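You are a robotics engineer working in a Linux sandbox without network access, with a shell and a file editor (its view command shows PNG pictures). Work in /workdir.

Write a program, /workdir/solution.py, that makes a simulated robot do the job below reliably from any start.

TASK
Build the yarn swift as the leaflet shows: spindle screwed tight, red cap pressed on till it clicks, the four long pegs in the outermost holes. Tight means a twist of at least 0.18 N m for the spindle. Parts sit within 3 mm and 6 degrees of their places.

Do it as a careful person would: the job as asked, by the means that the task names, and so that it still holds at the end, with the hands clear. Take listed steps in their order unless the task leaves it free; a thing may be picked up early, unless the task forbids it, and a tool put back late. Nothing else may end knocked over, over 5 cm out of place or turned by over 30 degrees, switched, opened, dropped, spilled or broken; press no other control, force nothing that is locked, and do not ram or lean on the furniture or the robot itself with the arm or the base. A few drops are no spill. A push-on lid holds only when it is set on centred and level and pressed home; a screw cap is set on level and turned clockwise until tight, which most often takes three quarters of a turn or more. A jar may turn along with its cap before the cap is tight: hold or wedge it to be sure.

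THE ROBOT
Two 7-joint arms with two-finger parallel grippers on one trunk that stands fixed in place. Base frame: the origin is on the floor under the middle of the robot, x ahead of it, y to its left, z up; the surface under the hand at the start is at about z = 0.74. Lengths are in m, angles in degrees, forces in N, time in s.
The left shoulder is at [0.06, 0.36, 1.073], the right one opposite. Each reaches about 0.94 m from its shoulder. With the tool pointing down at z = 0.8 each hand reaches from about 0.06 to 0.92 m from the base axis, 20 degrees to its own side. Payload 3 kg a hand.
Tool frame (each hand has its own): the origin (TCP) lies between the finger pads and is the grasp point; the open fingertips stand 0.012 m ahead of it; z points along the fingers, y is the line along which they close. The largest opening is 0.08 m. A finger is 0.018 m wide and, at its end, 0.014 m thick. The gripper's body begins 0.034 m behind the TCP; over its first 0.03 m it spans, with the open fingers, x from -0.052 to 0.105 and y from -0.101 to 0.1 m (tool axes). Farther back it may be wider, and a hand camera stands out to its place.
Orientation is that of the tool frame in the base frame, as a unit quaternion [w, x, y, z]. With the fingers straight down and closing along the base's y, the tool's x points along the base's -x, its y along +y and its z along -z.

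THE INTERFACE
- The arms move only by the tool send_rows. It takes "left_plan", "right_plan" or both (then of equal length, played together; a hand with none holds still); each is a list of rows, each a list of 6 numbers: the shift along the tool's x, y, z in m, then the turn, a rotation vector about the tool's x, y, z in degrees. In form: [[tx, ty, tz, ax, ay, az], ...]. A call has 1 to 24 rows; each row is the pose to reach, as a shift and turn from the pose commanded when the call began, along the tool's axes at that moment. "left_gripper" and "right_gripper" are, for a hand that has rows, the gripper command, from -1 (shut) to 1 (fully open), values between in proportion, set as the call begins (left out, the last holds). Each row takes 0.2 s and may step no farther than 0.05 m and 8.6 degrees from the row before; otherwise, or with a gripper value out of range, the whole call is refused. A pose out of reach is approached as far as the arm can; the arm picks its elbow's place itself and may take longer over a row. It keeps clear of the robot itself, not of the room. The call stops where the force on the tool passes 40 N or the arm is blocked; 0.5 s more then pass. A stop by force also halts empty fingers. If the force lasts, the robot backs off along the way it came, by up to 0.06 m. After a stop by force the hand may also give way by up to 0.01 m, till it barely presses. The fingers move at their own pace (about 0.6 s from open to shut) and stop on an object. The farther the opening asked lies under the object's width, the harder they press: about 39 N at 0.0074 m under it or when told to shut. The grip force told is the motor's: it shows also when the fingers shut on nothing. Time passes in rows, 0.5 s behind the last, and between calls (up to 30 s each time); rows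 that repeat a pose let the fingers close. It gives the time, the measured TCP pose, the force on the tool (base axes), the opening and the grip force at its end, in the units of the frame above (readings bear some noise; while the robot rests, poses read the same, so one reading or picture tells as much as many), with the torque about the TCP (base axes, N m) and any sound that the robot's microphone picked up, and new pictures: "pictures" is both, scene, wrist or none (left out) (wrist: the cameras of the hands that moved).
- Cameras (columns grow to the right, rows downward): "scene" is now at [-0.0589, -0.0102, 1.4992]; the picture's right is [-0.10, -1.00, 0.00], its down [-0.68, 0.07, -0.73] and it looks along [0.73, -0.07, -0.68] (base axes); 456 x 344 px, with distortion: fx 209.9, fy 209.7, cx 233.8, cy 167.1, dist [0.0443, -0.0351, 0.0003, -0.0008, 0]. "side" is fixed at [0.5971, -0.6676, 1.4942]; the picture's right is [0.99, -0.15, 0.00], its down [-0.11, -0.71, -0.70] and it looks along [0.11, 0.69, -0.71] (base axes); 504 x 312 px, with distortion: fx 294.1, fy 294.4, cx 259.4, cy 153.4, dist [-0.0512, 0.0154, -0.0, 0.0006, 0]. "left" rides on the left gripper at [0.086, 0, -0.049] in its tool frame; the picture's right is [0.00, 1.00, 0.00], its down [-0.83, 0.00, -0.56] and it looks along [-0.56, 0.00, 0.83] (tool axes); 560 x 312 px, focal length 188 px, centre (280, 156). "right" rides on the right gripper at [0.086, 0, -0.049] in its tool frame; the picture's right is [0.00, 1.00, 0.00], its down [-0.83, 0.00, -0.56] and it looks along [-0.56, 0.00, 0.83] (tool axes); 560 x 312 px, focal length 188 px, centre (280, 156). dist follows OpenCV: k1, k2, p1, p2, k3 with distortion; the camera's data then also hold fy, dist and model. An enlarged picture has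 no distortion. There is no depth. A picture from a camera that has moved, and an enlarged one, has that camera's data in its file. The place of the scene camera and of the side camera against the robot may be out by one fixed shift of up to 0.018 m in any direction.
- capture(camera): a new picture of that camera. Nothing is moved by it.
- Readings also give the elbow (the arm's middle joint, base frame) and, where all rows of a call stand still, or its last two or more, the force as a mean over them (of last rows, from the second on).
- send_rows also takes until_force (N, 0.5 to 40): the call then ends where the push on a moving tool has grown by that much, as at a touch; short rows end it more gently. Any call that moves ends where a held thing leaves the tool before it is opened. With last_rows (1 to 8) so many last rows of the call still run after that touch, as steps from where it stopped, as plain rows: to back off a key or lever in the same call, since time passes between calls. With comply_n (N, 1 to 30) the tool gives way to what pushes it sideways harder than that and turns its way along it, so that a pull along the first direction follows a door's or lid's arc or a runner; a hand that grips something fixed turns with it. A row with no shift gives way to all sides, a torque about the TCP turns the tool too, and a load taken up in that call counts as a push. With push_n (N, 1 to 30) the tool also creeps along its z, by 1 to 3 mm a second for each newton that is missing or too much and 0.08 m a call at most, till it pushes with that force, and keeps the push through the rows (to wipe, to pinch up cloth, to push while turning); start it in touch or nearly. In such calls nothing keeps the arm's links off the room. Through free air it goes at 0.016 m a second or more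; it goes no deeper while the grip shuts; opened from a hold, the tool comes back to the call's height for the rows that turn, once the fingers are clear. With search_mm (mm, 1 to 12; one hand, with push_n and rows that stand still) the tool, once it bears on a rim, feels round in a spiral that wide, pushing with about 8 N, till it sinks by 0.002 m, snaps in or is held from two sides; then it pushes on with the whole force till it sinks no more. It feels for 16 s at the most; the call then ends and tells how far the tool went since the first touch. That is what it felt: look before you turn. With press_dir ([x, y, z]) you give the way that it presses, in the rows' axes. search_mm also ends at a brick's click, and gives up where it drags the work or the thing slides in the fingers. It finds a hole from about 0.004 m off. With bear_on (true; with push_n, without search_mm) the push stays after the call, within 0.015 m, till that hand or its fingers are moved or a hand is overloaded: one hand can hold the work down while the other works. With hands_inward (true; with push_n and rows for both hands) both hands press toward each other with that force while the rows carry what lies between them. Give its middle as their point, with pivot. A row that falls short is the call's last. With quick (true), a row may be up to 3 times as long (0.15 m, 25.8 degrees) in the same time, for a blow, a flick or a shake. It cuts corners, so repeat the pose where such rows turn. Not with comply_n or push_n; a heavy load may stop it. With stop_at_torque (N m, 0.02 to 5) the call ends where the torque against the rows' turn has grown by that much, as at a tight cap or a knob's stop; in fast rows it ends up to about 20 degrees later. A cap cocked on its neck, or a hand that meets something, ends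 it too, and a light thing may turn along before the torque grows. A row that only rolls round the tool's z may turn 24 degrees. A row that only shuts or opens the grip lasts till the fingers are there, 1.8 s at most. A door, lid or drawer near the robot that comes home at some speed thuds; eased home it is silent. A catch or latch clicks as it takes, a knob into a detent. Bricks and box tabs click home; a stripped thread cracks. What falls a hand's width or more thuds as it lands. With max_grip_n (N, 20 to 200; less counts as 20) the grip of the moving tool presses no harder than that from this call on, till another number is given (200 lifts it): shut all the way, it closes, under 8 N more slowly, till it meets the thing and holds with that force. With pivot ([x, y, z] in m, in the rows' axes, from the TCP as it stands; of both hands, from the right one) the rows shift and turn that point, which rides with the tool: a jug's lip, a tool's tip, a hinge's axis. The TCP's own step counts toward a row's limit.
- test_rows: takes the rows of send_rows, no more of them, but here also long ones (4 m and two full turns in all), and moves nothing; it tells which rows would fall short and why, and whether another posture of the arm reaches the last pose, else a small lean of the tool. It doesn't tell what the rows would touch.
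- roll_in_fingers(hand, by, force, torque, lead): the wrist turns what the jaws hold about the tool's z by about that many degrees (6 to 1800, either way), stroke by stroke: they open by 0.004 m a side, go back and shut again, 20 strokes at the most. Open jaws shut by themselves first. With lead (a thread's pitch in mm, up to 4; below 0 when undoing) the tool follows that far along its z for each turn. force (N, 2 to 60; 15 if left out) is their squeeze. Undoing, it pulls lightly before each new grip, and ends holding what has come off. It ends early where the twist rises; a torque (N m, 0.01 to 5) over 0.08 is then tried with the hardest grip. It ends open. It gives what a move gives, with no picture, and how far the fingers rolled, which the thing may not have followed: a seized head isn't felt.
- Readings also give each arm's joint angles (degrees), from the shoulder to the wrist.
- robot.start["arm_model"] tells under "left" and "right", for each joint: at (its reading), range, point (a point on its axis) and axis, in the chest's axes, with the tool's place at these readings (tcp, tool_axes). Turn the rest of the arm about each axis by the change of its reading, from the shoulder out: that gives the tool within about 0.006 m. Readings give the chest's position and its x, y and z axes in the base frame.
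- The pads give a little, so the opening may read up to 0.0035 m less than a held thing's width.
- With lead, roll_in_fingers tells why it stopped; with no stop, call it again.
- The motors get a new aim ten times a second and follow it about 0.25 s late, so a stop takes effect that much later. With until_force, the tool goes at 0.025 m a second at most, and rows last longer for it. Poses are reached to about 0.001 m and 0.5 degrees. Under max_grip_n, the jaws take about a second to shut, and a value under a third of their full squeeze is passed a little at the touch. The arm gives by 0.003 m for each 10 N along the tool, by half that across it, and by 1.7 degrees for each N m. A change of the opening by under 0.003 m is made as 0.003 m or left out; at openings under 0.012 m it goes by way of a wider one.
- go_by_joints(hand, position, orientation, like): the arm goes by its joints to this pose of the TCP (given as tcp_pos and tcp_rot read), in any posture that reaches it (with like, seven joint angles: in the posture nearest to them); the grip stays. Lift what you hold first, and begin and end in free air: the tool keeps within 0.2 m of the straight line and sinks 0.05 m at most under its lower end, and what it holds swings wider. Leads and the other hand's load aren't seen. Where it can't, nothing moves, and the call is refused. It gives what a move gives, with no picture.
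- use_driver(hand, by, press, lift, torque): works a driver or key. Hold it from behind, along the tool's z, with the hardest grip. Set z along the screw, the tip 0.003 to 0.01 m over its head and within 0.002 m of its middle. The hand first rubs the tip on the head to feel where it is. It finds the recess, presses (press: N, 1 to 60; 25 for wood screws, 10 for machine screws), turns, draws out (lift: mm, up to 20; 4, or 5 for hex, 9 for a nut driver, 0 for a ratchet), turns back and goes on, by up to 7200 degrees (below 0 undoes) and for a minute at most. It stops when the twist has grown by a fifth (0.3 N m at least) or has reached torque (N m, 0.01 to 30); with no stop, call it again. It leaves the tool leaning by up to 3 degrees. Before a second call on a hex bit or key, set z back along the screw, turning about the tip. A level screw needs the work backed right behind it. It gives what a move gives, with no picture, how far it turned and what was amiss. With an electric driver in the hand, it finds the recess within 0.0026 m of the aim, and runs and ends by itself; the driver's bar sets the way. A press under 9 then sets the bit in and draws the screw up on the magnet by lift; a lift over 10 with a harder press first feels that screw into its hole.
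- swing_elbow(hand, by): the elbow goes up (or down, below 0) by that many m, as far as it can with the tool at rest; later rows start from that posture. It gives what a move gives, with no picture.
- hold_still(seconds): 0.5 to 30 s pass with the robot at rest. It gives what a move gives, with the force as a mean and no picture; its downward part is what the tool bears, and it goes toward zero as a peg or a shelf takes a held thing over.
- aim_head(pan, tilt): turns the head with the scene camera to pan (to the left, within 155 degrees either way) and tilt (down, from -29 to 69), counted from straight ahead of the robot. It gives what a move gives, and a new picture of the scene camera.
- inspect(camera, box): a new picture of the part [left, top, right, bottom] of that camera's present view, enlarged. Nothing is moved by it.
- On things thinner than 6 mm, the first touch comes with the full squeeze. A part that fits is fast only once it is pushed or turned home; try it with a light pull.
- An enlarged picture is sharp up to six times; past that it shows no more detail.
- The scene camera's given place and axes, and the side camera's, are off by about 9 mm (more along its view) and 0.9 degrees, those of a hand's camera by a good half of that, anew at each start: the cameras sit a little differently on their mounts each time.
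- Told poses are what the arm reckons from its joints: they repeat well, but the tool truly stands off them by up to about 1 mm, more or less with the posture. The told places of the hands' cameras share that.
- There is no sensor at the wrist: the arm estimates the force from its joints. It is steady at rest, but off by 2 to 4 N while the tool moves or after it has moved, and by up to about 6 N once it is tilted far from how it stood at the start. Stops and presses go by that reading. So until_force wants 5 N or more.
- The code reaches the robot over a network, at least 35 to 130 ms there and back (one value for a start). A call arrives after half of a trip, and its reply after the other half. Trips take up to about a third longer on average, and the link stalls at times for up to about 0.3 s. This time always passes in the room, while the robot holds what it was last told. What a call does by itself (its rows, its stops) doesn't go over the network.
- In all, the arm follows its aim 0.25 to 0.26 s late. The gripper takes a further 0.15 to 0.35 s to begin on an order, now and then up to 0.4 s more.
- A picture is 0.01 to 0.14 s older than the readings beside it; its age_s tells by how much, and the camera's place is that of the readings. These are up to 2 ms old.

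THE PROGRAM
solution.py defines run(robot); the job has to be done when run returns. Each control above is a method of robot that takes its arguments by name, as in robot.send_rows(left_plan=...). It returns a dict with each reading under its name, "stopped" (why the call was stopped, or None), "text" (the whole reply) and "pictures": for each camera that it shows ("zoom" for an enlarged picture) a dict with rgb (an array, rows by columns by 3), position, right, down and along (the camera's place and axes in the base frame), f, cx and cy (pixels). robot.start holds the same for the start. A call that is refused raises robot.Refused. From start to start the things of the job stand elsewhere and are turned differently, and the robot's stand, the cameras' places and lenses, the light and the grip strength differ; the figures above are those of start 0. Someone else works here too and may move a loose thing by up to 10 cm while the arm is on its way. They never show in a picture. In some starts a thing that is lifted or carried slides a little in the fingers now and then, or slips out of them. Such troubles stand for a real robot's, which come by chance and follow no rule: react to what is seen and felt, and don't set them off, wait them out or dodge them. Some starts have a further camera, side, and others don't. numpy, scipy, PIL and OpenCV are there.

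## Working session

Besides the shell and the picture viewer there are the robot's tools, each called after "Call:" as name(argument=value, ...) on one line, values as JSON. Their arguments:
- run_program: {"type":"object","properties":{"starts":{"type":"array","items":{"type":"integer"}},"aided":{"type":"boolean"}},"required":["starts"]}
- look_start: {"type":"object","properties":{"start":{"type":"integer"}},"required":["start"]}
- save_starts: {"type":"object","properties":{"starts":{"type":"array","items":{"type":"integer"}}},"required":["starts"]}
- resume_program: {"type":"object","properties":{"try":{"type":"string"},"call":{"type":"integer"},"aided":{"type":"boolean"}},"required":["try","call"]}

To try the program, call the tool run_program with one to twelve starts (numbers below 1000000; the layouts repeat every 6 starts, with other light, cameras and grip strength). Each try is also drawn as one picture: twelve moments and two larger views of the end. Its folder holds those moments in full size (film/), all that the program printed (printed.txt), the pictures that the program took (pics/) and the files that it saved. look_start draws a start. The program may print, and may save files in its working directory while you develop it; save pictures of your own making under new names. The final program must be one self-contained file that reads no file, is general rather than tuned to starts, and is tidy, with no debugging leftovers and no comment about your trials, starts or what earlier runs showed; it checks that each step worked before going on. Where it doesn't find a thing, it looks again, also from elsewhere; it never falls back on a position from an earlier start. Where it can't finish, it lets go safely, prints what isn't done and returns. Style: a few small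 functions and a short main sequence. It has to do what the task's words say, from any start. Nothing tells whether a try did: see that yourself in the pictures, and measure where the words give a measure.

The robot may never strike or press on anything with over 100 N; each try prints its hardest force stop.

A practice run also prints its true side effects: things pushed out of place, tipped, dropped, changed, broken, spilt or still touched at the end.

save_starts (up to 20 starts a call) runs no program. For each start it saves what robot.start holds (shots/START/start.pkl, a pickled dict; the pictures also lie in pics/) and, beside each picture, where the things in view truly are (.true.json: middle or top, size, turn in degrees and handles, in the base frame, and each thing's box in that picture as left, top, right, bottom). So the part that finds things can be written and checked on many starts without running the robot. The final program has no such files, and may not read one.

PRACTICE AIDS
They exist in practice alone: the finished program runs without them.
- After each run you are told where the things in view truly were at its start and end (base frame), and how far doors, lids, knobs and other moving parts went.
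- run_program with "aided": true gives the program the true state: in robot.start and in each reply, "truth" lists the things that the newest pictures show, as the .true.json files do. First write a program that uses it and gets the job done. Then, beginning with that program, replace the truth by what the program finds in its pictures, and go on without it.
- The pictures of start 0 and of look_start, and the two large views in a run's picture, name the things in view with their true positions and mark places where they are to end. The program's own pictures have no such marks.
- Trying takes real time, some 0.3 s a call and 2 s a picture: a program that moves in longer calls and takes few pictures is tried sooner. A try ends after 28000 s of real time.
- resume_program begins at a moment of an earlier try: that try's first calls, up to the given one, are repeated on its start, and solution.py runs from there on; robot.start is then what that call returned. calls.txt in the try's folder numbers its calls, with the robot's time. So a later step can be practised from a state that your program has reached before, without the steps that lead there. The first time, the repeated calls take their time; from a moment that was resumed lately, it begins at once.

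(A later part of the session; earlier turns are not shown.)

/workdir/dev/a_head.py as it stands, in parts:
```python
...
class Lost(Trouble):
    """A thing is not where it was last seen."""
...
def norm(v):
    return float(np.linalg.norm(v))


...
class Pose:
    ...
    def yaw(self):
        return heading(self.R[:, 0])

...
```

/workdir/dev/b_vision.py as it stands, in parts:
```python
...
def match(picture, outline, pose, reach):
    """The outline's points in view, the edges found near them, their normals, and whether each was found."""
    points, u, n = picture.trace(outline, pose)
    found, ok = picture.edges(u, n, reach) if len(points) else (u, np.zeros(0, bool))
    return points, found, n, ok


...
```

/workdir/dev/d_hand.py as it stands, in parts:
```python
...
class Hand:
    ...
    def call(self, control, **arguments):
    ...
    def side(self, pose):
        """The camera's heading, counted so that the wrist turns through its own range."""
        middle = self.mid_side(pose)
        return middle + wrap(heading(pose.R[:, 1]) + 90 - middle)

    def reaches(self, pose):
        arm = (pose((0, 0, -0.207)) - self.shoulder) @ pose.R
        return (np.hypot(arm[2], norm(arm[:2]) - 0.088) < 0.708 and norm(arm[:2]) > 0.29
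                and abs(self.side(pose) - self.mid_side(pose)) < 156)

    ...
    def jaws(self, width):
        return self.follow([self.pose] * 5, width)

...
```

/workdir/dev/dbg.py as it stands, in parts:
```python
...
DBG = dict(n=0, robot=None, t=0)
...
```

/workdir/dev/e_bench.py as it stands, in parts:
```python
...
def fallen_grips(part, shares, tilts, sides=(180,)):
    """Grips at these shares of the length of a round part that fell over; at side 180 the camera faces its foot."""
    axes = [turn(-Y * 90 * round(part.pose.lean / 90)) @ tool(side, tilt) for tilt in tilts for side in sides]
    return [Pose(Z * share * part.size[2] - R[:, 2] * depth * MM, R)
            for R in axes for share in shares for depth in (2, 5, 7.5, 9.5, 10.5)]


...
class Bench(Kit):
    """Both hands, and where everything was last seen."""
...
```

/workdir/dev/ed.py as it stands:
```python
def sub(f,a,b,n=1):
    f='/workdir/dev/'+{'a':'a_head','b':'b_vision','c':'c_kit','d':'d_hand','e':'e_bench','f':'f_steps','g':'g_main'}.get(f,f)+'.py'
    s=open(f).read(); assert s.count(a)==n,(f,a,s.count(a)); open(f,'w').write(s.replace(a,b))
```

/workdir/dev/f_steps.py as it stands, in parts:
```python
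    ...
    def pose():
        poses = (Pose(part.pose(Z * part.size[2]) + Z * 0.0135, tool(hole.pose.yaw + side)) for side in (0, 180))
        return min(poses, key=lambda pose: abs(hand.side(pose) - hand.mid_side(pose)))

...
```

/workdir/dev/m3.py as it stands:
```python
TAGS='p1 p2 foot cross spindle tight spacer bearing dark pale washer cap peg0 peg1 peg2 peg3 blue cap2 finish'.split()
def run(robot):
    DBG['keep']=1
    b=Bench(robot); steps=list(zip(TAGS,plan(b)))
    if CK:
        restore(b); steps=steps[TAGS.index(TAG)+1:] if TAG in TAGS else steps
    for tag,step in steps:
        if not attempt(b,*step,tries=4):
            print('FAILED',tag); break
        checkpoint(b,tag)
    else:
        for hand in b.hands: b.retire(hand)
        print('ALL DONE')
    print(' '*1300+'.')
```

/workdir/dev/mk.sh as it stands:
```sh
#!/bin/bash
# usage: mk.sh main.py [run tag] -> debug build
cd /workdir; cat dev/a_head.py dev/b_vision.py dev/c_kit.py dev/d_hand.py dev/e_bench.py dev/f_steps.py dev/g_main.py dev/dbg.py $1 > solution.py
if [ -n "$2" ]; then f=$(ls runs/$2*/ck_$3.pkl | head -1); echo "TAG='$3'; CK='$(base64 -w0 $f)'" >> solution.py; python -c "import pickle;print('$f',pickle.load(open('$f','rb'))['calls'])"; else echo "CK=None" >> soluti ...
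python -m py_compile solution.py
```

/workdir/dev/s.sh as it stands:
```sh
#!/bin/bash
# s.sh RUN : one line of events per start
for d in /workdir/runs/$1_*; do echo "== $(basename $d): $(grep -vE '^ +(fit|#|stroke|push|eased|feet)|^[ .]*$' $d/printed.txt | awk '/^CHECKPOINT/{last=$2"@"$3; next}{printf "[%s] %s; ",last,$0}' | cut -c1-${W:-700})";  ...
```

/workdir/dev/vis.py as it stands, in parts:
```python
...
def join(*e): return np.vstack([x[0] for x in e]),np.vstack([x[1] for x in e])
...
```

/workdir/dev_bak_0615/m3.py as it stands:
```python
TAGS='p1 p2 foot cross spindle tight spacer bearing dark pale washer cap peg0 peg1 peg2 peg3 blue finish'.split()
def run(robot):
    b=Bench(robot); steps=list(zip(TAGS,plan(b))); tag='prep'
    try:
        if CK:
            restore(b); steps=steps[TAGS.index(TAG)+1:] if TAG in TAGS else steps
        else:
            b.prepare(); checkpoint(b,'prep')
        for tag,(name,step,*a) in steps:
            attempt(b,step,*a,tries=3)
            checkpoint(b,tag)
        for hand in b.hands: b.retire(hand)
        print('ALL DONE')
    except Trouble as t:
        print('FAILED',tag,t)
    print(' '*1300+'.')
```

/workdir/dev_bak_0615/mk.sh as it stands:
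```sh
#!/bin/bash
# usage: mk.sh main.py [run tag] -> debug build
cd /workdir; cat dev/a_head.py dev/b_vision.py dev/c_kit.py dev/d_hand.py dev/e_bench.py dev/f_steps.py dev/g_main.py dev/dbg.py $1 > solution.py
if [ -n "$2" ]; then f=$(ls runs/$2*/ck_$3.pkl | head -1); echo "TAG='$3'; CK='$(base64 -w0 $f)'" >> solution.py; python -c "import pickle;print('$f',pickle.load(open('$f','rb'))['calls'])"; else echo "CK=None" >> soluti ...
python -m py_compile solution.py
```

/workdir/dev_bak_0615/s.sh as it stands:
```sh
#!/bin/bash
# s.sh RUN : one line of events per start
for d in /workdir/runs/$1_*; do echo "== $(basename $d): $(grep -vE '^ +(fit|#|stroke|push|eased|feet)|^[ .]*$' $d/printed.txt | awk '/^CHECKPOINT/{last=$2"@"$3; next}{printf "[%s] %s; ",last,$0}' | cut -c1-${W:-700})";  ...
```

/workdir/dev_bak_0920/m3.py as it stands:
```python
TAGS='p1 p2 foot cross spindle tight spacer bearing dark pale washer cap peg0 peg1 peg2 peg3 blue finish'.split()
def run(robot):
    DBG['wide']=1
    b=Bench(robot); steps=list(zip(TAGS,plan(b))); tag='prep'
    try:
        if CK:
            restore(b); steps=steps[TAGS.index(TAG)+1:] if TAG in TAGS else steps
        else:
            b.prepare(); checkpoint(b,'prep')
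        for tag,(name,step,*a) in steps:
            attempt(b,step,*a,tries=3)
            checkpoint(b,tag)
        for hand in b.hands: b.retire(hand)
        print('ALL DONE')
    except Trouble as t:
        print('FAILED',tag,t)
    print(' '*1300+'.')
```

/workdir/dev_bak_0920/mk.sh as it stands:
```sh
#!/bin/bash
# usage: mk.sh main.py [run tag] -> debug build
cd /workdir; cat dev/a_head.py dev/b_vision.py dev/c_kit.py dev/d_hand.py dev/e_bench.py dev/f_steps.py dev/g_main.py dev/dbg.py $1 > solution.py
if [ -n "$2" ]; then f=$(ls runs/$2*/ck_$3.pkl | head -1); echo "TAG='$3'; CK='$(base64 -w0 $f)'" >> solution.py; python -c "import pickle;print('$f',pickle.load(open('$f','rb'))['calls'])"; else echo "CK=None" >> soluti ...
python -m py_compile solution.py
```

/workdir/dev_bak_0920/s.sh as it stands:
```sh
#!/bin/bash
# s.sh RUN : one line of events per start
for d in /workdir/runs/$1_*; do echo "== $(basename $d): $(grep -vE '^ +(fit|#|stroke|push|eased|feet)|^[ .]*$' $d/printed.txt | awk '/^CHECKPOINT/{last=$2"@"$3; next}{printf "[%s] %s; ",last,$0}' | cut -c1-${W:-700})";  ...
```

```bash
cd /workdir && python - <<'E'
exec(open('/workdir/dev/ed.py').read())
sub('e','for depth in (2, 5, 7.5, 9.5, 10.5)]','for depth in (2, 5, 7.5, 10.5)]')
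sub('d','norm(arm[:2]) > 0.29','norm(arm[:2]) > 0.34')
E
cat > dev/m6.py <<'E'
_travel=Bench.travel
DROP=['spindle','spacer ring','bearing washer','top washer','red cap','skein peg 2','yarn end peg']
def dropping(self,hand,goal,width=None):
    if hand.load and DROP and hand.load.name==DROP[0]:
        DROP.pop(0); f=DBG['rng'].uniform(0.35,0.8)
        mid=Pose(hand.pose.p+(goal.p-hand.pose.p)*(f,f,0)+Z*0.01,hand.pose.R)
        _travel(self,hand,mid); part,hand.load=hand.load,None
        hand.jaws(part.size[1]+0.012); hand.call('hold_still',seconds=2)
        raise Lost(part,'test drop %.2f'%f)
    return _travel(self,hand,goal,width)
Bench.travel=dropping
_run=run
def run(robot):
    DBG['rng']=np.random.default_rng(int(robot.start['pictures']['scene']['rgb'].sum())%1000)
    _run(robot)
E
cat dev/m3.py dev/m6.py > dev/m7.py; dev/mk.sh dev/m7.py
```

```text
(no output)
```

Call:
run_program(starts=[2,3,4,5], aided=true)

```text
start 2: the program ran to its end; ended at 306 s after 201 calls; force stops 0; side effects: none; picture: runs/053_start2/film.png
truly, at the start (base frame, m): swift foot middle [0.833, -0.005, 0.75], turned -64.0 degrees; cross foot middle [0.805, 0.184, 0.75], turned 7.0 degrees; spacer ring middle [0.837, -0.251, 0.777], turned -79.0 degrees; bearing washer middle [0.849, -0.314, 0.774], turned -79.0 degrees; top washer middle [0.86, -0.368, 0.774], turned -79.0 degrees; dark swift arm middle [0.666, -0.098, 0.748], turned -86.0 degrees; pale swift arm middle [0.592, -0.12, 0.748], turned -92.0 degrees; skein peg middle [0.767, 0.305, 0.798], turned -56.0 degrees; skein peg middle [0.804, 0.33, 0.798], turned -56.0 degrees; skein peg middle [0.842, 0.355, 0.798], turned -56.0 degrees; skein peg middle [0.879, 0.38, 0.798],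 turned -56.0 degrees; yarn end peg middle [0.729, 0.28, 0.773], turned -56.0 degrees; spindle middle [0.771, -0.278, 0.786], turned -79.0 degrees; spindle cap middle [0.786, -0.357, 0.776], turned -79.0 degrees; parts board middle [0.813, -0.311, 0.758], turned -79.0 degrees
truly, at the end (base frame, m): swift foot middle [0.682, -0.021, 0.75], turned -90.0 degrees; cross foot middle [0.683, -0.021, 0.75], turned 0.0 degrees; spacer ring middle [0.837, -0.251, 0.777], turned -79.0 degrees; bearing washer middle [0.849, -0.314, 0.774], turned -79.0 degrees; top washer middle [0.86, -0.368, 0.774], turned -79.0 degrees; dark swift arm middle [0.639, -0.44, 0.748], turned -90.0 degrees; pale swift arm middle [0.574, -0.44, 0.748], turned -90.0 degrees; skein peg middle [0.767, 0.305, 0.798], turned -56.0 degrees; skein peg middle [0.804, 0.33, 0.798], turned -56.0 degrees; skein peg middle [0.842, 0.355, 0.798], turned -56.0 degrees; skein peg middle [0.879, 0.38, 0.798], turned -56.0 degrees; yarn end peg middle [0.729, 0.28, 0.773], turned -56.0 degrees; spindle middle [0.728, -0.183, 0.78], turned -79.0 degrees; spindle cap middle [0.786, -0.357, 0.776], turned -79.0 degrees; parts board middle [0.813, -0.311, 0.758], turned -79.0 degrees; peg holder middle [0.804, 0.33, 0.75], turned -56.0 degrees
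s foot q=0.95 (0.6832 -0.0212 0.7400 yaw 0.14 lean 0.07) true [0.683, -0.021] bot 0.740 yaw 0.0 tilt 0 find
  fit 67 spindle q=0.13 (0.7634 -0.2797 0.7459 yaw -84.21 lean 1.64) true [0.728, -0.183] bot 0.740 yaw -79.0 tilt 0 find
  fit 68 spindle q=0.21 (1.0322 0.0038 0.7622 yaw -73.40 lean 102.81) true [0.728, -0.183] bot 0.740 yaw -79.0 tilt 0 find
  fit 69 spindle q=0.28 (1.0135 0.1605 0.7610 yaw 88.59 lean 102.83) true [0.728, -0.183] bot 0.740 yaw -79.0 tilt 0 find
  fit 70 spindle q=0.36 (1.0016 0.1330 0.7547 yaw -81.36 lean 90.51) true [0.728, -0.183] bot 0.740 yaw -79.0 tilt 0 find
  fit 71 spindle q=0.40 (0.9888 0.1763 0.7549 yaw -139.35 lean 90.86) true [0.728, -0.183] bot 0.740 yaw -79.0 tilt 0 find
  fit 72 spindle q=0.47 (1.0831 0.1900 0.7623 yaw -20.30 lean 103.03) true [0.728, -0.183] bot 0.740 yaw -79.0 tilt 0 find
   #201 t=306 r p=[ 0.714  -0.3827  1.0013] F=[-3.4  2.3 -2.9] T=[-0.11, -0.39, -0.09] op=0.0801 {} ['right hand out of reach, approached as far as the arm can: row 6 (row 6: joint 1, 3, 7 at its end (1 is at the shoulder); short by 0.017 m and 0.0 degrees)']
spindle set in: the right hand was stopped on its way
CHECKPOINT trouble201 201
FAILED spindle
                                                                                                                                                                                                                                                                                                                                                                                                                                                                                                                                                                                                                                                                                                                                                                                                                                                                                                                                                                                                                                                                                                                                                                                                                                                  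                                                                                                  .

start 3: the program ran to its end; ended at 453 s after 278 calls; force stops 0; side effects: none; picture: runs/053_start3/film.png
truly, at the start (base frame, m): swift foot middle [0.815, 0.003, 0.75], turned -55.0 degrees; cross foot middle [0.802, 0.193, 0.75], turned 9.0 degrees; spacer ring middle [0.862, -0.242, 0.777], turned -100.0 degrees; bearing washer middle [0.851, -0.306, 0.774], turned -100.0 degrees; top washer middle [0.841, -0.36, 0.774], turned -100.0 degrees; dark swift arm middle [0.681, -0.11, 0.748], turned -89.0 degrees; pale swift arm middle [0.621, -0.006, 0.748], turned -90.0 degrees; skein peg middle [0.642, 0.313, 0.798], turned -100.0 degrees; skein peg middle [0.686, 0.305, 0.798], turned -100.0 degrees; skein peg middle [0.73, 0.297, 0.798], turned -100.0 degrees; skein peg middle [0.775, 0.289, 0.798], turned -100.0 degrees; yarn end peg middle [0.597, 0.321, 0.773], turned -100.0 degrees; spindle middle [0.79, -0.245, 0.786], turned -100.0 degrees; spindle cap middle [0.777, -0.324, 0.776], turned -100.0 degrees; peg holder middle [0.686, 0.305, 0.75], turned -100.0 degrees
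truly, at the end (base frame, m): swift foot middle [0.664, -0.039, 0.75], turned -90.0 degrees; cross foot middle [0.664, -0.039, 0.75], turned 0.0 degrees; spacer ring middle [0.862, -0.242, 0.777], turned -100.0 degrees; bearing washer middle [0.851, -0.306, 0.774], turned -100.0 degrees; top washer middle [0.841, -0.36, 0.774], turned -100.0 degrees; dark swift arm middle [0.645, -0.44, 0.748], turned -91.0 degrees; pale swift arm middle [0.574, -0.439, 0.748], turned -91.0 degrees; skein peg middle [0.642, 0.313, 0.798], turned -100.0 degrees; skein peg middle [0.686, 0.305, 0.798], turned -100.0 degrees; skein peg middle [0.73, 0.297, 0.798], turned -100.0 degrees; skein peg middle [0.775, 0.289, 0.798], turned -100.0 degrees; yarn end peg middle [0.597, 0.321, 0.773], turned -100.0 degrees; spindle middle [0.721, -0.152, 0.78], turned -99.0 degrees; spindle cap middle [0.777, -0.324, 0.776], turned -100.0 degrees; parts board middle [0.818, -0.291, 0.758], turned -100.0 degrees; peg holder middle [0.686, 0.305, 0.75], turned -100.0 degrees
106 spindle q=0.25 (1.0069 0.0382 0.7554 yaw 102.18 lean 88.98) true [0.721, -0.152] bot 0.740 yaw -99.0 tilt 0 find
  fit 107 spindle q=0.20 (1.0139 0.1108 0.7550 yaw 2.57 lean 89.67) true [0.721, -0.152] bot 0.740 yaw -99.0 tilt 0 find
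  fit 108 spindle q=0.12 (0.7724 -0.2337 0.7456 yaw -107.52 lean 1.73) true [0.721, -0.152] bot 0.740 yaw -99.0 tilt 0 find
  fit 109 spindle q=0.29 (0.9749 -0.1209 0.7535 yaw 86.58 lean 90.27) true [0.721, -0.152] bot 0.740 yaw -99.0 tilt 0 find
  fit 110 spindle q=0.18 (0.9848 -0.1201 0.7629 yaw -90.67 lean 104.44) true [0.721, -0.152] bot 0.740 yaw -99.0 tilt 0 find
  fit 111 spindle q=0.16 (0.9785 -0.0661 0.7578 yaw 85.97 lean 88.93) true [0.721, -0.152] bot 0.740 yaw -99.0 tilt 0 find
  fit 112 spindle q=0.20 (0.9988 0.0021 0.7553 yaw 100.32 lean 89.21) true [0.721, -0.152] bot 0.740 yaw -99.0 tilt 0 find
  fit 113 spindle q=0.23 (1.0114 0.0829 0.7628 yaw -82.99 lean 103.71) true [0.721, -0.152] bot 0.740 yaw -99.0 tilt 0 find
  fit 114 spindle q=0.02 (0.8041 -0.2426 0.7459 yaw -99.20 lean 0.05) true [0.721, -0.152] bot 0.740 yaw -99.0 tilt 0
spindle set in: the spindle is not seen where it should be
CHECKPOINT trouble277 277
FAILED spindle
                                                                                                                                                                                                                                                                                                                                                                                                                                                                                                                                                                                                                                                                                                                                                                                                                                                                                                                                                                                                                                                                                                                                                                                                                                                                                                                                                    .

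start 4: the program ran to its end; ended at 108 s after 61 calls; force stops 0; side effects: none; picture: runs/053_start4/film.png
truly, at the start (base frame, m): swift foot middle [0.823, -0.053, 0.75], turned -99.0 degrees; cross foot middle [0.89, 0.205, 0.75], turned 1.0 degrees; spacer ring middle [0.846, -0.272, 0.777], turned -96.0 degrees; bearing washer middle [0.84, -0.336, 0.774], turned -96.0 degrees; top washer middle [0.834, -0.391, 0.774], turned -96.0 degrees; dark swift arm middle [0.68, -0.06, 0.748], turned -90.0 degrees; pale swift arm middle [0.622, -0.028, 0.748], turned -93.0 degrees; skein peg middle [0.66, 0.312, 0.798], turned -91.0 degrees; skein peg middle [0.705, 0.311, 0.798], turned -91.0 degrees; skein peg middle [0.75, 0.31, 0.798], turned -91.0 degrees; skein peg middle [0.795, 0.309, 0.798], turned -91.0 degrees; yarn end peg middle [0.615, 0.312, 0.773], turned -91.0 degrees; spindle middle [0.775, -0.279, 0.786], turned -96.0 degrees; spindle cap middle [0.767, -0.359, 0.776], turned -96.0 degrees; peg holder middle [0.705, 0.311, 0.75], turned -91.0 degrees; parts board middle [0.806, -0.323, 0.758], turned -96.0 degrees
truly, at the end (base frame, m): swift foot middle [0.823, -0.053, 0.75], turned -99.0 degrees; cross foot middle [0.89, 0.205, 0.75], turned 1.0 degrees; spacer ring middle [0.846, -0.272, 0.777], turned -96.0 degrees; bearing washer middle [0.84, -0.336, 0.774], turned -96.0 degrees; top washer middle [0.834, -0.391, 0.774], turned -96.0 degrees; dark swift arm middle [0.636, -0.44, 0.748], turned -90.0 degrees; pale swift arm middle [0.571, -0.44, 0.748], turned -90.0 degrees; skein peg middle [0.66, 0.312, 0.798], turned -91.0 degrees; skein peg middle [0.705, 0.311, 0.798], turned -91.0 degrees; skein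 peg middle [0.75, 0.31, 0.798], turned -91.0 degrees; skein peg middle [0.795, 0.309, 0.798], turned -91.0 degrees; yarn end peg middle [0.615, 0.312, 0.773], turned -91.0 degrees; spindle middle [0.775, -0.279, 0.786], turned -96.0 degrees; spindle cap middle [0.767, -0.359, 0.776], turned -96.0 degrees; leaflet middle [1.055, -0.084, 0.873], turned -85.0 degrees; peg holder middle [0.705, 0.311, 0.75], turned -91.0 degrees
yaw -90.0 tilt 0
  fit 9 pale arm q=0.92 (0.5712 -0.4400 0.7407 yaw 90.21 lean 0.08) true [0.571, -0.44] bot 0.740 yaw -90.0 tilt 0
CHECKPOINT p1 35
  fit 10 dark arm q=0.98 (0.6800 -0.0598 0.7397 yaw 90.00 lean 0.03) true [0.68, -0.06] bot 0.740 yaw -90.0 tilt 0
  fit 11 held dark arm q=0.96 (0.6360 -0.4396 0.7449 yaw 89.93 lean 0.39) true [0.636, -0.44] bot 0.744 yaw -90.0 tilt 1
  fit 12 dark arm q=0.98 (0.6364 -0.4398 0.7396 yaw 90.00 lean 0.01) true [0.636, -0.44] bot 0.740 yaw -90.0 tilt 0
CHECKPOINT p2 49
  fit 13 swift foot q=0.98 (0.8231 -0.0529 0.7403 yaw 81.29 lean 0.11) true [0.823, -0.053] bot 0.740 yaw -99.0 tilt 0
swift foot: the swift foot cannot be reached: the hand meets something
CHECKPOINT trouble58 58
   #59 t=105 r p=[ 0.7915 -0.1178  1.0402] F=[ 1.4 -0.9  1.4] T=[-0.12, 0.25, 0.28] op=0.0799 {} ['right hand out of reach, approached as far as the arm can: row 13 (row 13: the arm is stretched; short by 0.006 m and 5.0 degrees)']
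swift foot: the right hand was stopped on its way
CHECKPOINT trouble59 59
swift foot: the right hand was stopped on its way
CHECKPOINT trouble60 60
swift foot: the right hand was stopped on its way
CHECKPOINT trouble61 61
FAILED foot
                                                                                                                                                                                                                                                                                                                                                                                                                                                                                                                                                                                                                                                                                                                                                                                                                                                                                                                                                                                                                                                                                                                                                                                                                                                                                                                                                    .

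start 5: the program ran to its end; ended at 433 s after 252 calls; force stops 1, the hardest at 47 N; side effects: none; picture: runs/053_start5/film.png
truly, at the start (base frame, m): swift foot middle [0.769, -0.048, 0.75], turned -91.0 degrees; cross foot middle [0.85, 0.182, 0.75], turned 1.0 degrees; spacer ring middle [0.822, -0.296, 0.777], turned -60.0 degrees; bearing washer middle [0.855, -0.352, 0.774], turned -60.0 degrees; top washer middle [0.883, -0.399, 0.774], turned -60.0 degrees; dark swift arm middle [0.664, -0.003, 0.748], turned -89.0 degrees; pale swift arm middle [0.601, -0.059, 0.748], turned -88.0 degrees; skein peg middle [0.766, 0.336, 0.798], turned -102.0 degrees; skein peg middle [0.81, 0.326, 0.798], turned -102.0 degrees; skein peg middle [0.854, 0.317, 0.798], turned -102.0 degrees; skein peg middle [0.898, 0.307, 0.798], turned -102.0 degrees; yarn end peg middle [0.722, 0.345, 0.773], turned -102.0 degrees; spindle middle [0.769, -0.344, 0.786], turned -60.0 degrees; spindle cap middle [0.809, -0.413, 0.776], turned -60.0 degrees; peg holder middle [0.81, 0.326, 0.75], turned -102.0 degrees
truly, at the end (base frame, m): swift foot middle [0.68, -0.02, 0.75], turned -90.0 degrees; cross foot middle [0.681, -0.02, 0.75], turned 0.0 degrees; spacer ring middle [0.822, -0.296, 0.777], turned -60.0 degrees; bearing washer middle [0.855, -0.352, 0.774], turned -60.0 degrees; top washer middle [0.883, -0.399, 0.774], turned -60.0 degrees; dark swift arm middle [0.636, -0.441, 0.748], turned -90.0 degrees; pale swift arm middle [0.571, -0.44, 0.748], turned -90.0 degrees; skein peg middle [0.621, 0.308, 0.747], turned -90.0 degrees; skein peg middle [0.81, 0.326, 0.798], turned -102.0 degrees; skein peg middle [0.854, 0.317, 0.798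], turned -102.0 degrees; skein peg middle [0.898, 0.307, 0.798], turned -102.0 degrees; yarn end peg middle [0.723, 0.346, 0.773], turned -102.0 degrees; spindle middle [0.697, -0.138, 0.8], turned -59.0 degrees; spindle cap middle [0.809, -0.413, 0.776], turned -60.0 degrees; parts board middle [0.819, -0.361, 0.758], turned -60.0 degrees; peg holder middle [0.81, 0.326, 0.75], turned -102.0 degrees
w -59.0 tilt 0 find
  fit 76 spindle q=0.24 (1.0025 -0.1251 0.7628 yaw -91.86 lean 103.39) true [0.697, -0.138] bot 0.760 yaw -59.0 tilt 0 find
   #235 t=407 r p=[ 0.683  -0.3758  1.001 ] F=[0.  1.3 0.7] T=[0.1, -0.05, 0.06] op=0.0799 {} ['right hand out of reach, approached as far as the arm can: row 4 (row 4: joint 3, 7 at its end (1 is at the shoulder); short by 0.03 m and 0.0 degrees)']
spindle set in: the right hand was stopped on its way
CHECKPOINT trouble235 235
  fit 77 parts board q=0.97 (0.8193 -0.3593 0.7399 yaw -59.35 lean 0.02) true [0.819, -0.361] bot 0.740 yaw -60.0 tilt 0 ['0.97']
  fit 78 dark arm q=0.99 (0.6358 -0.4409 0.7400 yaw 89.86 lean 0.04) true [0.636, -0.441] bot 0.740 yaw -90.0 tilt 0 ['0.99']
  fit 79 pale arm q=0.84 (0.5713 -0.4408 0.7400 yaw 90.20 lean 0.04) true [0.571, -0.44] bot 0.740 yaw -90.0 tilt 0 ['0.84']
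  fit 80 peg holder q=0.78 (0.8106 0.3280 0.7400 yaw -12.55 lean 0.03) true [0.81, 0.326] bot 0.740 yaw -102.0 tilt 0 ['0.78']
  fit 81 cross foot q=0.98 (0.6797 -0.0199 0.7400 yaw -0.18 lean 0.16) true [0.681, -0.02] bot 0.740 yaw 0.0 tilt 0 find
spindle set in: the right hand was stopped on its way
CHECKPOINT trouble251 251
FAILED spindle
                                                                                                                                                                                                                                                                                                                                                                                                                                                                                                                                                                                                                                                                                                                                                                                                                                                                                                                                                                                                                                                                                                                                                                                                                                                                                                                                                    .
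```

```bash
cd /workdir; W=1800 dev/s.sh 053 | sed 's/\[\] *calibrate 0\.9[0-9]; //g'
```

```text
== 053_start2: [cross@88] spindle set in: the spindle test drop 0.38; [trouble100@100] spindle set in: the spindle is not seen where it should be; [trouble138@138] spindle set in: the spindle is not seen where it should be; [trouble177@177] spindle set in: the right hand was stopped on its way; [trouble201@201] FAILED spindle; 
== 053_start3: [p1@36] clear the dark arm away: the dark arm slipped out of the fingers; [p2@77] swift foot: no way to grip the swift foot; [cross@134] spindle set in: the spindle test drop 0.46; [trouble149@149] spindle set in: the spindle is not seen where it should be; [trouble189@189] spindle set in: the spindle is not seen where it should be; [trouble232@232] spindle set in: the spindle is not seen where it should be; [trouble277@277] FAILED spindle; 
== 053_start4: [p2@49] swift foot: the swift foot cannot be reached: the hand meets something; [trouble58@58] swift foot: the right hand was stopped on its way; [trouble59@59] swift foot: the right hand was stopped on its way; [trouble60@60] swift foot: the right hand was stopped on its way; [trouble61@61] FAILED foot; 
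== 053_start5: [foot@61] cross foot: the cross foot cannot be reached: the hand meets something; [trouble69@69] cross foot: the cross foot slipped out of the fingers; [trouble93@93] cross foot: the cross foot cannot be reached: the hand meets something; [cross@157] spindle set in: the spindle test drop 0.63; [trouble170@170] spindle set in: the spindle is not seen where it should be; [trouble211@211] spindle set in: the right hand was stopped on its way; [trouble235@235] spindle set in: the right hand was stopped on its way; [trouble251@251] FAILED spindle; 
```

```bash
cd /workdir && awk '/CHECKPOINT foot/{f=1} f' runs/053_start5/printed.txt | head -48 | sed 's/lean //; s/  */ /g' | cut -c1-190; awk '$1>=62 && $1<=72 || $1>=84 && $1<=93 || $1>=108 && $1<=122' runs/053_start5/joints.txt | cut -c1-120
```

```text
CHECKPOINT foot 61
 fit 16 cross foot q=0.97 (0.8497 0.1819 0.7406 yaw 1.06 0.08) true [0.85, 0.182] bot 0.740 yaw 1.0 tilt 0
 #68 t=129 l p=[0.8153 0.1809 0.7732] F=[-0.5 1.5 0.5] T=[-0.23, -0.19, 0.03] op=0.0520 {'until_force': 10} ['stopped in row 5 (left hand): touch']
cross foot: the cross foot cannot be reached: the hand meets something
CHECKPOINT trouble69 69
 fit 17 parts board q=0.97 (0.8192 -0.3605 0.7400 yaw -59.43 0.02) true [0.819, -0.361] bot 0.740 yaw -60.0 tilt 0 ['0.97']
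 fit 18 dark arm q=0.99 (0.6357 -0.4419 0.7400 yaw 89.75 0.05) true [0.636, -0.441] bot 0.740 yaw -90.0 tilt 0 ['0.99']
 fit 19 pale arm q=0.76 (0.5714 -0.4415 0.7401 yaw 90.05 0.02) true [0.571, -0.44] bot 0.740 yaw -90.0 tilt 0 ['0.76']
 fit 20 peg holder q=0.88 (0.8106 0.3267 0.7400 yaw -12.37 0.01) true [0.81, 0.326] bot 0.740 yaw -102.0 tilt 0 ['0.88', '0.54']
 fit 21 cross foot q=0.38 (0.8923 0.2036 0.7400 yaw 1.05 0.01) true [0.899, 0.203] bot 0.740 yaw 1.0 tilt 0 ['0.38']
 fit 22 cross foot q=0.96 (0.8989 0.2038 0.7400 yaw 1.05 0.01) true [0.899, 0.203] bot 0.740 yaw 1.0 tilt 0 ['0.96']
 fit 23 swift foot q=0.95 (0.6703 -0.0290 0.7394 yaw 89.74 0.34) true [0.671, -0.03] bot 0.740 yaw -90.0 tilt 0 find
 fit 24 cross foot q=0.97 (0.8987 0.2038 0.7405 yaw 0.97 0.07) true [0.899, 0.203] bot 0.740 yaw 1.0 tilt 0
cross foot: the cross foot slipped out of the fingers
CHECKPOINT trouble93 93
 fit 25 parts board q=0.65 (0.8189 -0.3602 0.7400 yaw -59.32 0.02) ['0.65']
 fit 26 dark arm q=0.88 (0.6357 -0.4420 0.7401 yaw 89.81 0.17) true [0.636, -0.441] bot 0.740 yaw -90.0 tilt 0 ['0.88']
 fit 27 pale arm q=0.76 (0.5712 -0.4418 0.7401 yaw 90.15 0.14) true [0.571, -0.44] bot 0.740 yaw -90.0 tilt 0 ['0.76']
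 fit 28 cross foot q=0.64 (0.8148 0.3223 0.7400 yaw -12.50 0.02) true [0.899, 0.203] bot 0.740 yaw 1.0 tilt 0 ['0.61', '0.64']
 fit 29 peg holder q=0.58 (0.8941 0.2094 0.7400 yaw 0.70 0.01) true [0.81, 0.326] bot 0.740 yaw -102.0 tilt 0 ['0.58']
 fit 30 swift foot q=0.95 (0.6710 -0.0290 0.7394 yaw 89.81 0.42) true [0.671, -0.03] bot 0.740 yaw -90.0 tilt 0 find
 fit 31 cross foot q=0.45 (0.8125 0.3207 0.7399 yaw -12.47 0.13) true [0.899, 0.203] bot 0.740 yaw 1.0 tilt 0
 #116 t=216 l p=[0.7866 0.3284 0.814 ] F=[ 0.1 1.1 -1. ] T=[-0.17, 0.0, 0.07] op=0.0517 {} ['stopped in row 6 (left hand): the force on the tool passed its limit at 47 N (the readings are fr
 #117 t=218 l p=[0.7852 0.3285 0.8054] F=[0. 0.4 1.4] T=[-0.07, -0.1, 0.06] op=0.0517 {'until_force': 10} ['stopped in row 5 (left hand): touch']
cross foot: the cross foot cannot be reached: the hand meets something
CHECKPOINT trouble118 118
 #120 t=227 l p=[0.5702 0.2204 1.0408] F=[-1.1 1.6 -0.7] T=[-0.32, -0.21, -0.09] op=0.0796 {} ['heard: thud, thud']
 fit 32 parts board q=0.98 (0.8194 -0.3604 0.7400 yaw -59.43 0.04) true [0.819, -0.361] bot 0.740 yaw -60.0 tilt 0 ['0.98']
 fit 33 dark arm q=0.99 (0.6357 -0.4419 0.7401 yaw 89.76 0.12) true [0.636, -0.441] bot 0.740 yaw -90.0 tilt 0 ['0.99']
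 fit 34 pale arm q=0.87 (0.5711 -0.4414 0.7401 yaw 90.10 0.09) true [0.571, -0.44] bot 0.740 yaw -90.0 tilt 0 ['0.87']
 fit 35 cross foot q=0.98 (0.8984 0.2049 0.7400 yaw 0.87 0.01) true [0.899, 0.203] bot 0.740 yaw 1.0 tilt 0 ['0.50', '0.98']
 fit 36 peg holder q=0.84 (0.8105 0.3281 0.7400 yaw -12.41 0.03) true [0.81, 0.326] bot 0.740 yaw -102.0 tilt 0 ['0.84']
 fit 37 swift foot q=0.96 (0.6702 -0.0294 0.7390 yaw 89.75 0.31) true [0.671, -0.03] bot 0.740 yaw -90.0 tilt 0 find
 fit 38 cross foot q=0.97 (0.8984 0.2037 0.7403 yaw 0.77 0.12) true [0.899, 0.203] bot 0.740 yaw 1.0 tilt 0
 fit 39 held cross foot q=0.93 (0.6708 0.0298 0.7896 yaw -0.16 0.45) true [0.671, 0.03] bot 0.789 yaw 0.0 tilt 0
 fit 40 held cross foot q=0.93 (0.6708 0.0309 0.7700 yaw -0.16 0.42) true [0.671, 0.031] bot 0.769 yaw 0.0 tilt 0
 fit 41 swift foot q=0.91 (0.6714 -0.0291 0.7399 yaw 89.56 0.49) true [0.671, -0.03] bot 0.740 yaw -90.0 tilt 0
 fit 42 cross foot q=0.95 (0.6803 -0.0196 0.7405 yaw -0.38 0.25) true [0.681, -0.02] bot 0.740 yaw 0.0 tilt 0
CHECKPOINT cross 157
 fit 43 spindle q=0.74 (0.7687 -0.3434 0.7454 yaw -56.72 0.05) true [0.769, -0.344] bot 0.746 yaw -60.0 tilt 0
spindle set in: the spindle test drop 0.63
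CHECKPOINT trouble170 170
 fit 44 parts board q=0.97 (0.8194 -0.3612 0.7400 yaw -59.50 0.04) true [0.819, -0.361] bot 0.740 yaw -60.0 tilt 0 ['0.97']
 fit 45 dark arm q=0.99 (0.6357 -0.4423 0.7400 yaw 89.68 0.06) true [0.636, -0.441] bot 0.740 yaw -90.0 tilt 0 ['0.99']
 fit 46 pale arm q=0.74 (0.5713 -0.4418 0.7401 yaw 90.00 0.02) true [0.571, -0.44] bot 0.740 yaw -90.0 tilt 0 ['0.74']
 fit 47 peg holder q=0.88 (0.8097 0.3263 0.7400 yaw -12.60 0.01) true [0.81, 0.326] bot 0.740 yaw -102.0 tilt 0 ['0.88']
 fit 48 cross foot q=0.96 (0.6798 -0.0192 0.7398 yaw 0.00 0.20) true [0.681, -0.02] bot 0.740 yaw 0.0 tilt 0 find
 fit 49 spindle q=0.03 (0.7763 -0.3499 0.7462 yaw -50.23 1.10) true [0.697, -0.138] bot 0.760 yaw -59.0 tilt 0 find
62 r [-0.8, 12.6, 11.4, 114.6, -2.6, 64.2, -0.1] [ 0.6026 -0.2633  0.9792] -168
63 r [-14.0, -4.3, -3.0, 138.1, -0.1, 46.1, -151.8] [ 0.5197 -0.5006  0.9806] -45
64 l [13.1, 50.5, 0.4, 54.9, -0.4, 74.7, -165.6] [0.8157 0.1814 0.9809] 1
65 l [13.6, 59.8, -0.7, 60.5, 0.7, 59.6, -165.9] [0.8154 0.1822 0.8312] 1
67 l [13.4, 64.6, -0.2, 58.6, 0.2, 56.8, -165.7] [0.8148 0.1815 0.7864] 1
68 l [13.4, 66.5, 0.0, 57.0, -0.1, 56.5, -165.4] [0.8153 0.1809 0.7732] 1
69 l [13.2, 62.6, 0.3, 59.7, -0.3, 57.7, -165.4] [0.8144 0.1812 0.803 ] 1
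70 r [3.0, -7.8, -3.6, 149.0, -4.0, 0.9, -176.6] [ 0.6002 -0.3601  1.04  ] -0
71 l [6.8, -7.6, -7.9, 149.2, -5.5, 0.0, -175.9] [0.6002 0.3609 1.0391] 0
86 r [-35.3, -6.0, 18.2, 136.6, 2.7, 49.3, -154.2] [ 0.5211 -0.5009  0.9987] -45
87 r [-35.1, -4.5, 18.2, 138.1, 2.1, 46.3, -153.2] [ 0.5197 -0.4992  0.9802] -45
88 l [7.3, 45.8, 6.4, 69.4, -11.8, 45.8, -161.4] [0.863  0.2026 0.9804] 1
89 l [7.8, 59.0, 5.2, 68.5, -14.6, 33.6, -158.2] [0.8644 0.2029 0.8315] 1
91 l [8.0, 64.3, 4.8, 65.7, -15.6, 31.3, -157.9] [0.8639 0.2035 0.7867] 1
92 l [7.9, 68.5, 5.0, 62.7, -15.7, 29.9, -157.9] [0.8639 0.2035 0.7561] 1
93 l [7.8, 68.5, 5.1, 62.7, -15.7, 29.8, -157.9] [0.8639 0.2034 0.7561] 1
110 r [-46.6, -7.2, 29.4, 137.3, 4.9, 48.9, -155.5] [ 0.5192 -0.4997  0.9995] -45
111 r [-46.4, -4.7, 29.5, 138.0, 3.1, 46.3, -154.5] [ 0.5204 -0.4997  0.9797] -45
112 r [-8.9, -4.1, -8.0, 137.9, -0.8, 46.3, -151.6] [ 0.5211 -0.4995  0.9803] -45
113 l [-0.3, 35.9, 3.6, 80.2, -2.3, 64.1, -189.1] [0.78   0.3297 0.9792] -13
114 l [-0.9, 47.5, 4.2, 83.1, -4.0, 49.6, -187.6] [0.7812 0.3297 0.8321] -12
116 l [0.1, 49.7, 3.0, 82.3, -3.5, 47.0, -188.1] [0.7866 0.3284 0.814 ] -13
117 l [0.0, 50.5, 3.2, 82.2, -3.8, 46.4, -188.0] [0.7852 0.3285 0.8054] -13
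118 l [-0.4, 47.3, 3.7, 83.3, -4.0, 48.5, -187.9] [0.7848 0.3287 0.8353] -13
119 r [-6.1, -10.3, 17.5, 147.5, -40.4, 6.9, -129.0] [ 0.5704 -0.2199  1.0406] -0
120 l [-3.6, -10.2, 14.9, 147.4, -41.2, 7.1, -128.7] [0.5702 0.2204 1.0408] 0
```

View /workdir/runs/053_start5/film.png

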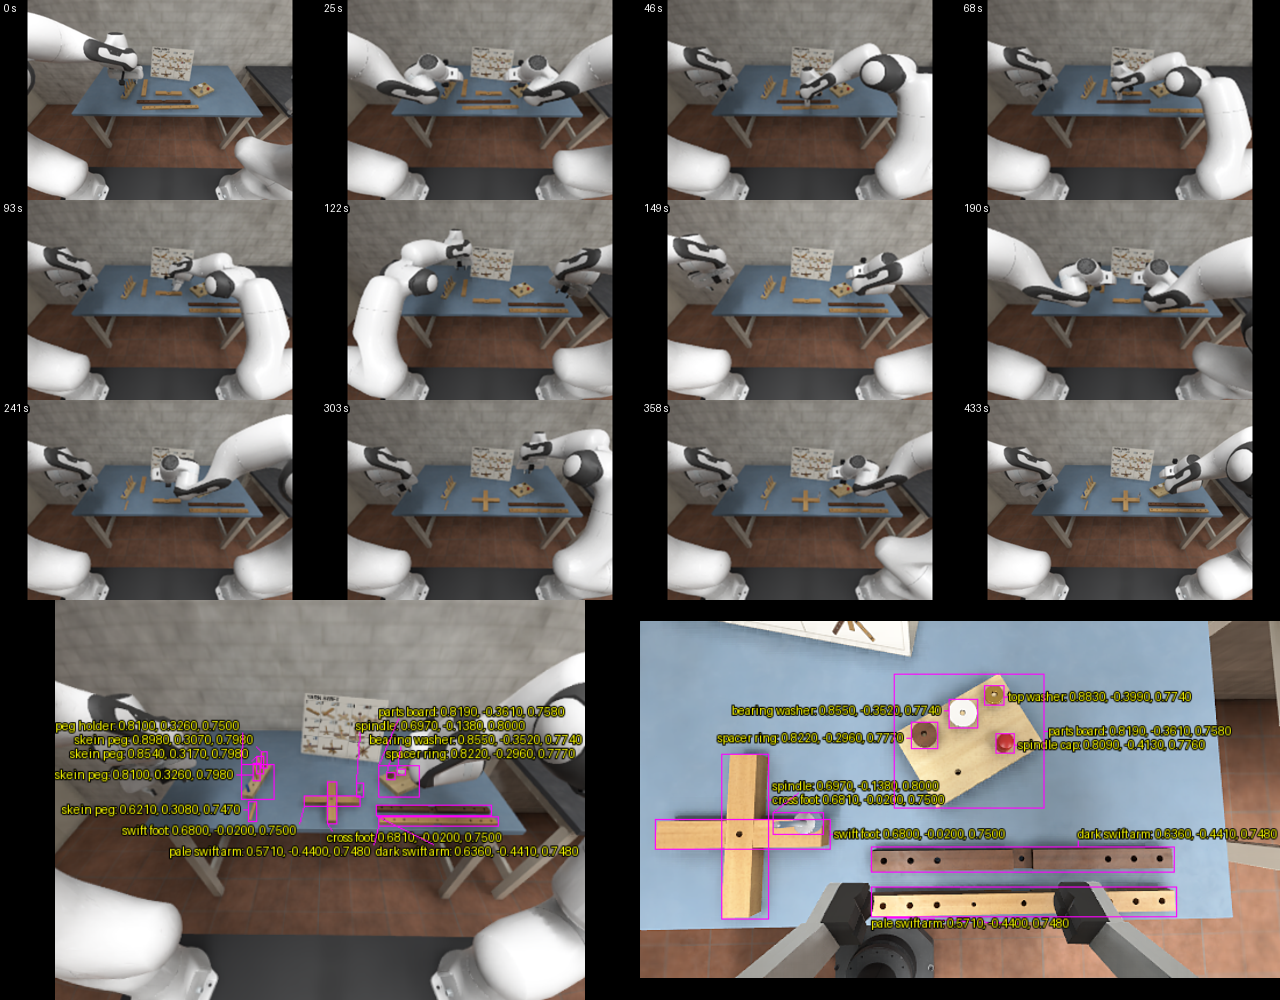

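```bash
cd /workdir && awk '$1>=50 && $1<=61' runs/053_start4/joints.txt | cut -c1-120; echo; awk '/CHECKPOINT p2/{f=1} f' runs/053_start3/printed.txt | head -14 | sed 's/lean //; s/  */ /g' | cut -c1-150;  awk '$1>=186 && $1<=201' runs/053_start2/joints.txt | cut -c1-120; cat > dev/stats.py <<'E'
import sys,glob,re,collections,numpy as np
S=collections.defaultdict(list)
for r in sys.argv[1:]:
  for f in glob.glob('/workdir/runs/%s_*/printed.txt'%r):
    for l in open(f):
        m=re.match(r'\s+fit (\d+) (.*) q=([\d.]+) \(([-\d.]+) ([-\d.]+) ([-\d.]+) yaw.*?\)(.*)',l)
        if not m: continue
        kind='find' if 'find' in m[7] else 'ident' if "['" in m[7] else 'wide' if 'wide' in m[7] else ''
        S[(re.sub(r' \d','',m[2]),kind)].append((float(m[3]),f.split('/')[3][:3]+'s'+f.split('_start')[1].split('/')[0]+'#'+m[1]))
for k,v in sorted(S.items()):
    v.sort(); print('%-28s n=%3d med %.2f low:'%(' '.join(k),len(v),v[len(v)//2][0]),' '.join('%.2f(%s)'%x for x in v if 0.35<x[0]<0.66)[:150])
E
python dev/stats.py 050 051 052 053 | grep -v "spindle find"
```

```text
50 r [8.6, 50.7, -0.3, 74.4, 3.6, 74.1, 8.2] [ 0.7246 -0.2518  0.8313] -182
51 r [10.4, 60.1, 6.3, 66.5, 45.4, 46.8, 81.4] [ 0.8175 -0.0867  0.8313] -279
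52 r [10.4, 60.2, 6.3, 66.5, 45.4, 46.8, 81.4] [ 0.8174 -0.0869  0.8311] -279
54 r [10.3, 65.9, 6.8, 62.6, 45.5, 45.9, 80.1] [ 0.8173 -0.0878  0.7862] -279
55 r [10.6, 69.9, 6.9, 59.3, 45.3, 44.7, 79.4] [ 0.8187 -0.0875  0.7587] -279
56 r [10.7, 70.1, 6.6, 58.9, 45.0, 45.1, 80.1] [ 0.8187 -0.0875  0.7583] -279
57 r [10.5, 70.0, 7.0, 59.1, 45.3, 45.0, 79.5] [ 0.8187 -0.0875  0.7589] -279
58 r [9.7, 66.1, 7.7, 63.0, 46.1, 45.2, 79.1] [ 0.8161 -0.0878  0.7825] -279
59 r [6.4, 66.0, 6.3, 24.0, 33.5, 99.1, 79.3] [ 0.7915 -0.1178  1.0402] -247
60 r [6.2, 64.9, 6.7, 26.1, 33.3, 98.6, 78.4] [ 0.7907 -0.1191  1.0398] -247
61 r [6.3, 65.9, 6.4, 24.2, 33.5, 99.5, 78.8] [ 0.7902 -0.1191  1.0402] -246

CHECKPOINT p2 77
 fit 23 swift foot q=0.99 (0.8150 0.0031 0.7394 yaw 124.95 0.06) true [0.815, 0.003] bot 0.740 yaw -55.0 tilt 0
swift foot: no way to grip the swift foot
CHECKPOINT trouble82 82
 fit 24 parts board q=0.61 (0.8197 -0.2947 0.7400 yaw -99.38 0.09) true [0.818, -0.291] bot 0.740 yaw -100.0 tilt 0 ['0.61']
 fit 25 dark arm q=0.40 (0.6467 -0.4436 0.7401 yaw 89.75 0.02) true [0.645, -0.44] bot 0.740 yaw -91.0 tilt 0 ['0.40']
 fit 26 dark arm q=0.40 (0.6467 -0.4436 0.7401 yaw 89.75 0.02) true [0.645, -0.44] bot 0.740 yaw -91.0 tilt 0 ['0.40']
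 fit 27 dark arm q=0.30 (0.6492 0.7171 0.7400 yaw -0.00 0.00) true [0.645, -0.44] bot 0.740 yaw -91.0 tilt 0 ['0.30']
 fit 28 pale arm q=0.49 (0.5754 -0.4427 0.7401 yaw 89.43 0.02) true [0.574, -0.439] bot 0.740 yaw -91.0 tilt 0 ['0.49']
 fit 29 pale arm q=0.48 (0.5755 -0.4427 0.7401 yaw 89.42 0.03) true [0.574, -0.439] bot 0.740 yaw -91.0 tilt 0 ['0.48']
 fit 30 pale arm q=0.25 (0.7015 0.1575 0.7400 yaw 10.45 0.01) true [0.574, -0.439] bot 0.740 yaw -91.0 tilt 0 ['0.25']
 fit 31 peg holder q=0.89 (0.6871 0.3071 0.7400 yaw -10.31 0.02) true [0.686, 0.305] bot 0.740 yaw -100.0 tilt 0 ['0.89', '0.41', '0.43']
 fit 32 swift foot q=0.88 (0.8149 0.0046 0.7399 yaw 125.06 0.05) true [0.815, 0.003] bot 0.740 yaw -55.0 tilt 0 ['0.88', '0.57']
 fit 33 cross foot q=0.99 (0.8032 0.1947 0.7400 yaw 9.02 0.04) true [0.802, 0.193] bot 0.740 yaw 9.0 tilt 0 ['0.99']
186 l [-16.9, -9.6, -0.1, 134.2, 0.0, 55.3, -151.7] [0.5192 0.4996 1.0414] 45
187 l [-16.5, -4.1, -0.4, 138.2, 0.0, 45.9, -152.2] [0.5201 0.5    0.9796] 45
188 r [-67.6, -26.6, 101.2, 129.3, 6.5, 14.9, -143.8] [ 0.5834 -0.0208  1.0385] 0
189 r [-74.4, -28.3, 108.9, 130.6, 7.4, 10.1, -142.9] [ 0.5833 -0.0213  1.0011] -0
192 r [-132.4, -10.9, 140.9, 135.6, 4.2, -1.6, -172.8] [ 0.6706 -0.2781  1.0012] 0
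193 r [-134.0, -11.0, 142.5, 135.1, 4.8, -1.0, -173.5] [ 0.6724 -0.2793  0.9998] -0
201 r [-162.8, -14.7, 164.6, 126.0, 33.1, 2.2, -209.1] [ 0.714  -0.3827  1.0013] -0
bearing washer               n=  6 med 0.89 low: 
cross foot                   n= 23 med 0.97 low: 0.45(053s5#31) 0.64(050s7#24)
cross foot find              n= 10 med 0.96 low: 
cross foot ident             n= 17 med 0.74 low: 0.38(053s5#21) 0.40(050s6#24) 0.42(050s6#33) 0.46(050s6#32) 0.52(050s6#25) 0.58(053s3#16) 0.64(053s5#28)
dark arm                     n= 41 med 0.95 low: 
dark arm find                n=  5 med 0.88 low: 
dark arm ident               n= 27 med 0.88 low: 0.40(053s3#25) 0.40(053s3#26) 0.40(053s3#92) 0.47(053s3#90) 0.49(053s3#91) 0.64(053s3#44)
held bearing washer          n=  4 med 0.90 low: 
held cross foot              n= 11 med 0.93 low: 
held dark arm                n= 10 med 0.96 low: 
held dark arm wide           n=  1 med 0.92 low: 
held pale arm                n= 10 med 0.97 low: 0.41(050s6#66)
held pale arm wide           n=  1 med 0.97 low: 
held red cap                 n=  4 med 0.94 low: 
held skein peg               n= 23 med 0.83 low: 
held spacer ring             n=  4 med 0.85 low: 
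held spindle                 n=  4 med 0.72 low: 0.65(050s6#44)
held spindle wide            n=  1 med 0.78 low: 
held swift foot              n=  5 med 0.95 low: 
held top washer              n=  4 med 0.85 low: 
held yarn end peg            n=  4 med 0.83 low: 
hole in the dark arm         n=  7 med 0.80 low: 
hole in the pale arm         n= 10 med 0.93 low: 0.47(050s6#116) 0.47(050s7#93)
pale arm                     n= 24 med 0.98 low: 
pale arm ident               n= 26 med 0.78 low: 0.48(053s3#29) 0.49(053s3#28) 0.54(053s3#45) 0.55(053s3#46) 0.58(053s3#93) 0.59(053s3#3)
parts board ident            n= 27 med 0.97 low: 0.61(053s3#24) 0.62(052s7#1) 0.65(050s7#1) 0.65(053s5#25)
peg holder ident             n= 27 med 0.84 low: 0.58(053s5#29) 0.63(053s2#65) 0.65(053s2#6)
red cap                      n=  2 med 0.85 low: 
skein peg                    n= 34 med 0.85 low: 0.63(051s7#19)
skein peg find               n=  4 med 0.96 low: 
spacer ring                  n=  6 med 0.84 low: 
spindle                      n= 15 med 0.64 low: 0.51(050s7#27) 0.64(050s7#31)
swift foot                   n= 17 med 0.93 low: 
swift foot find              n=  5 med 0.95 low: 
swift foot ident             n= 10 med 0.88 low: 0.49(053s3#17) 0.52(053s3#18)
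top washer                   n=  4 med 0.81 low: 
yarn end peg                 n=  4 med 0.74 low: 
```

```bash
cd /workdir && cat > dev/m4.py <<'E'
def run(robot):
    b=Bench(robot); R,L=b.hands
    print(R.pose.p,R.pose.lean,R.side(R.pose),R.force,R.reading['right_ft_torque'],R.reading['right_elbow'],R.opening)
    r=robot.inspect(camera='scene',box=[180,90,380,240]); cv2.imwrite('a.png',r['pictures']['zoom']['rgb'][:,:,::-1])
    if 'side' in robot.start['pictures'] or 1:
        try: r=robot.capture(camera='side'); cv2.imwrite('b.png',r['pictures']['side']['rgb'][:,:,::-1])
        except Exception as e: print(e)
    r=robot.capture(camera='right'); cv2.imwrite('c.png',r['pictures']['right']['rgb'][:,:,::-1])
E
dev/mk.sh dev/m4.py
```

```text
(no output)
```

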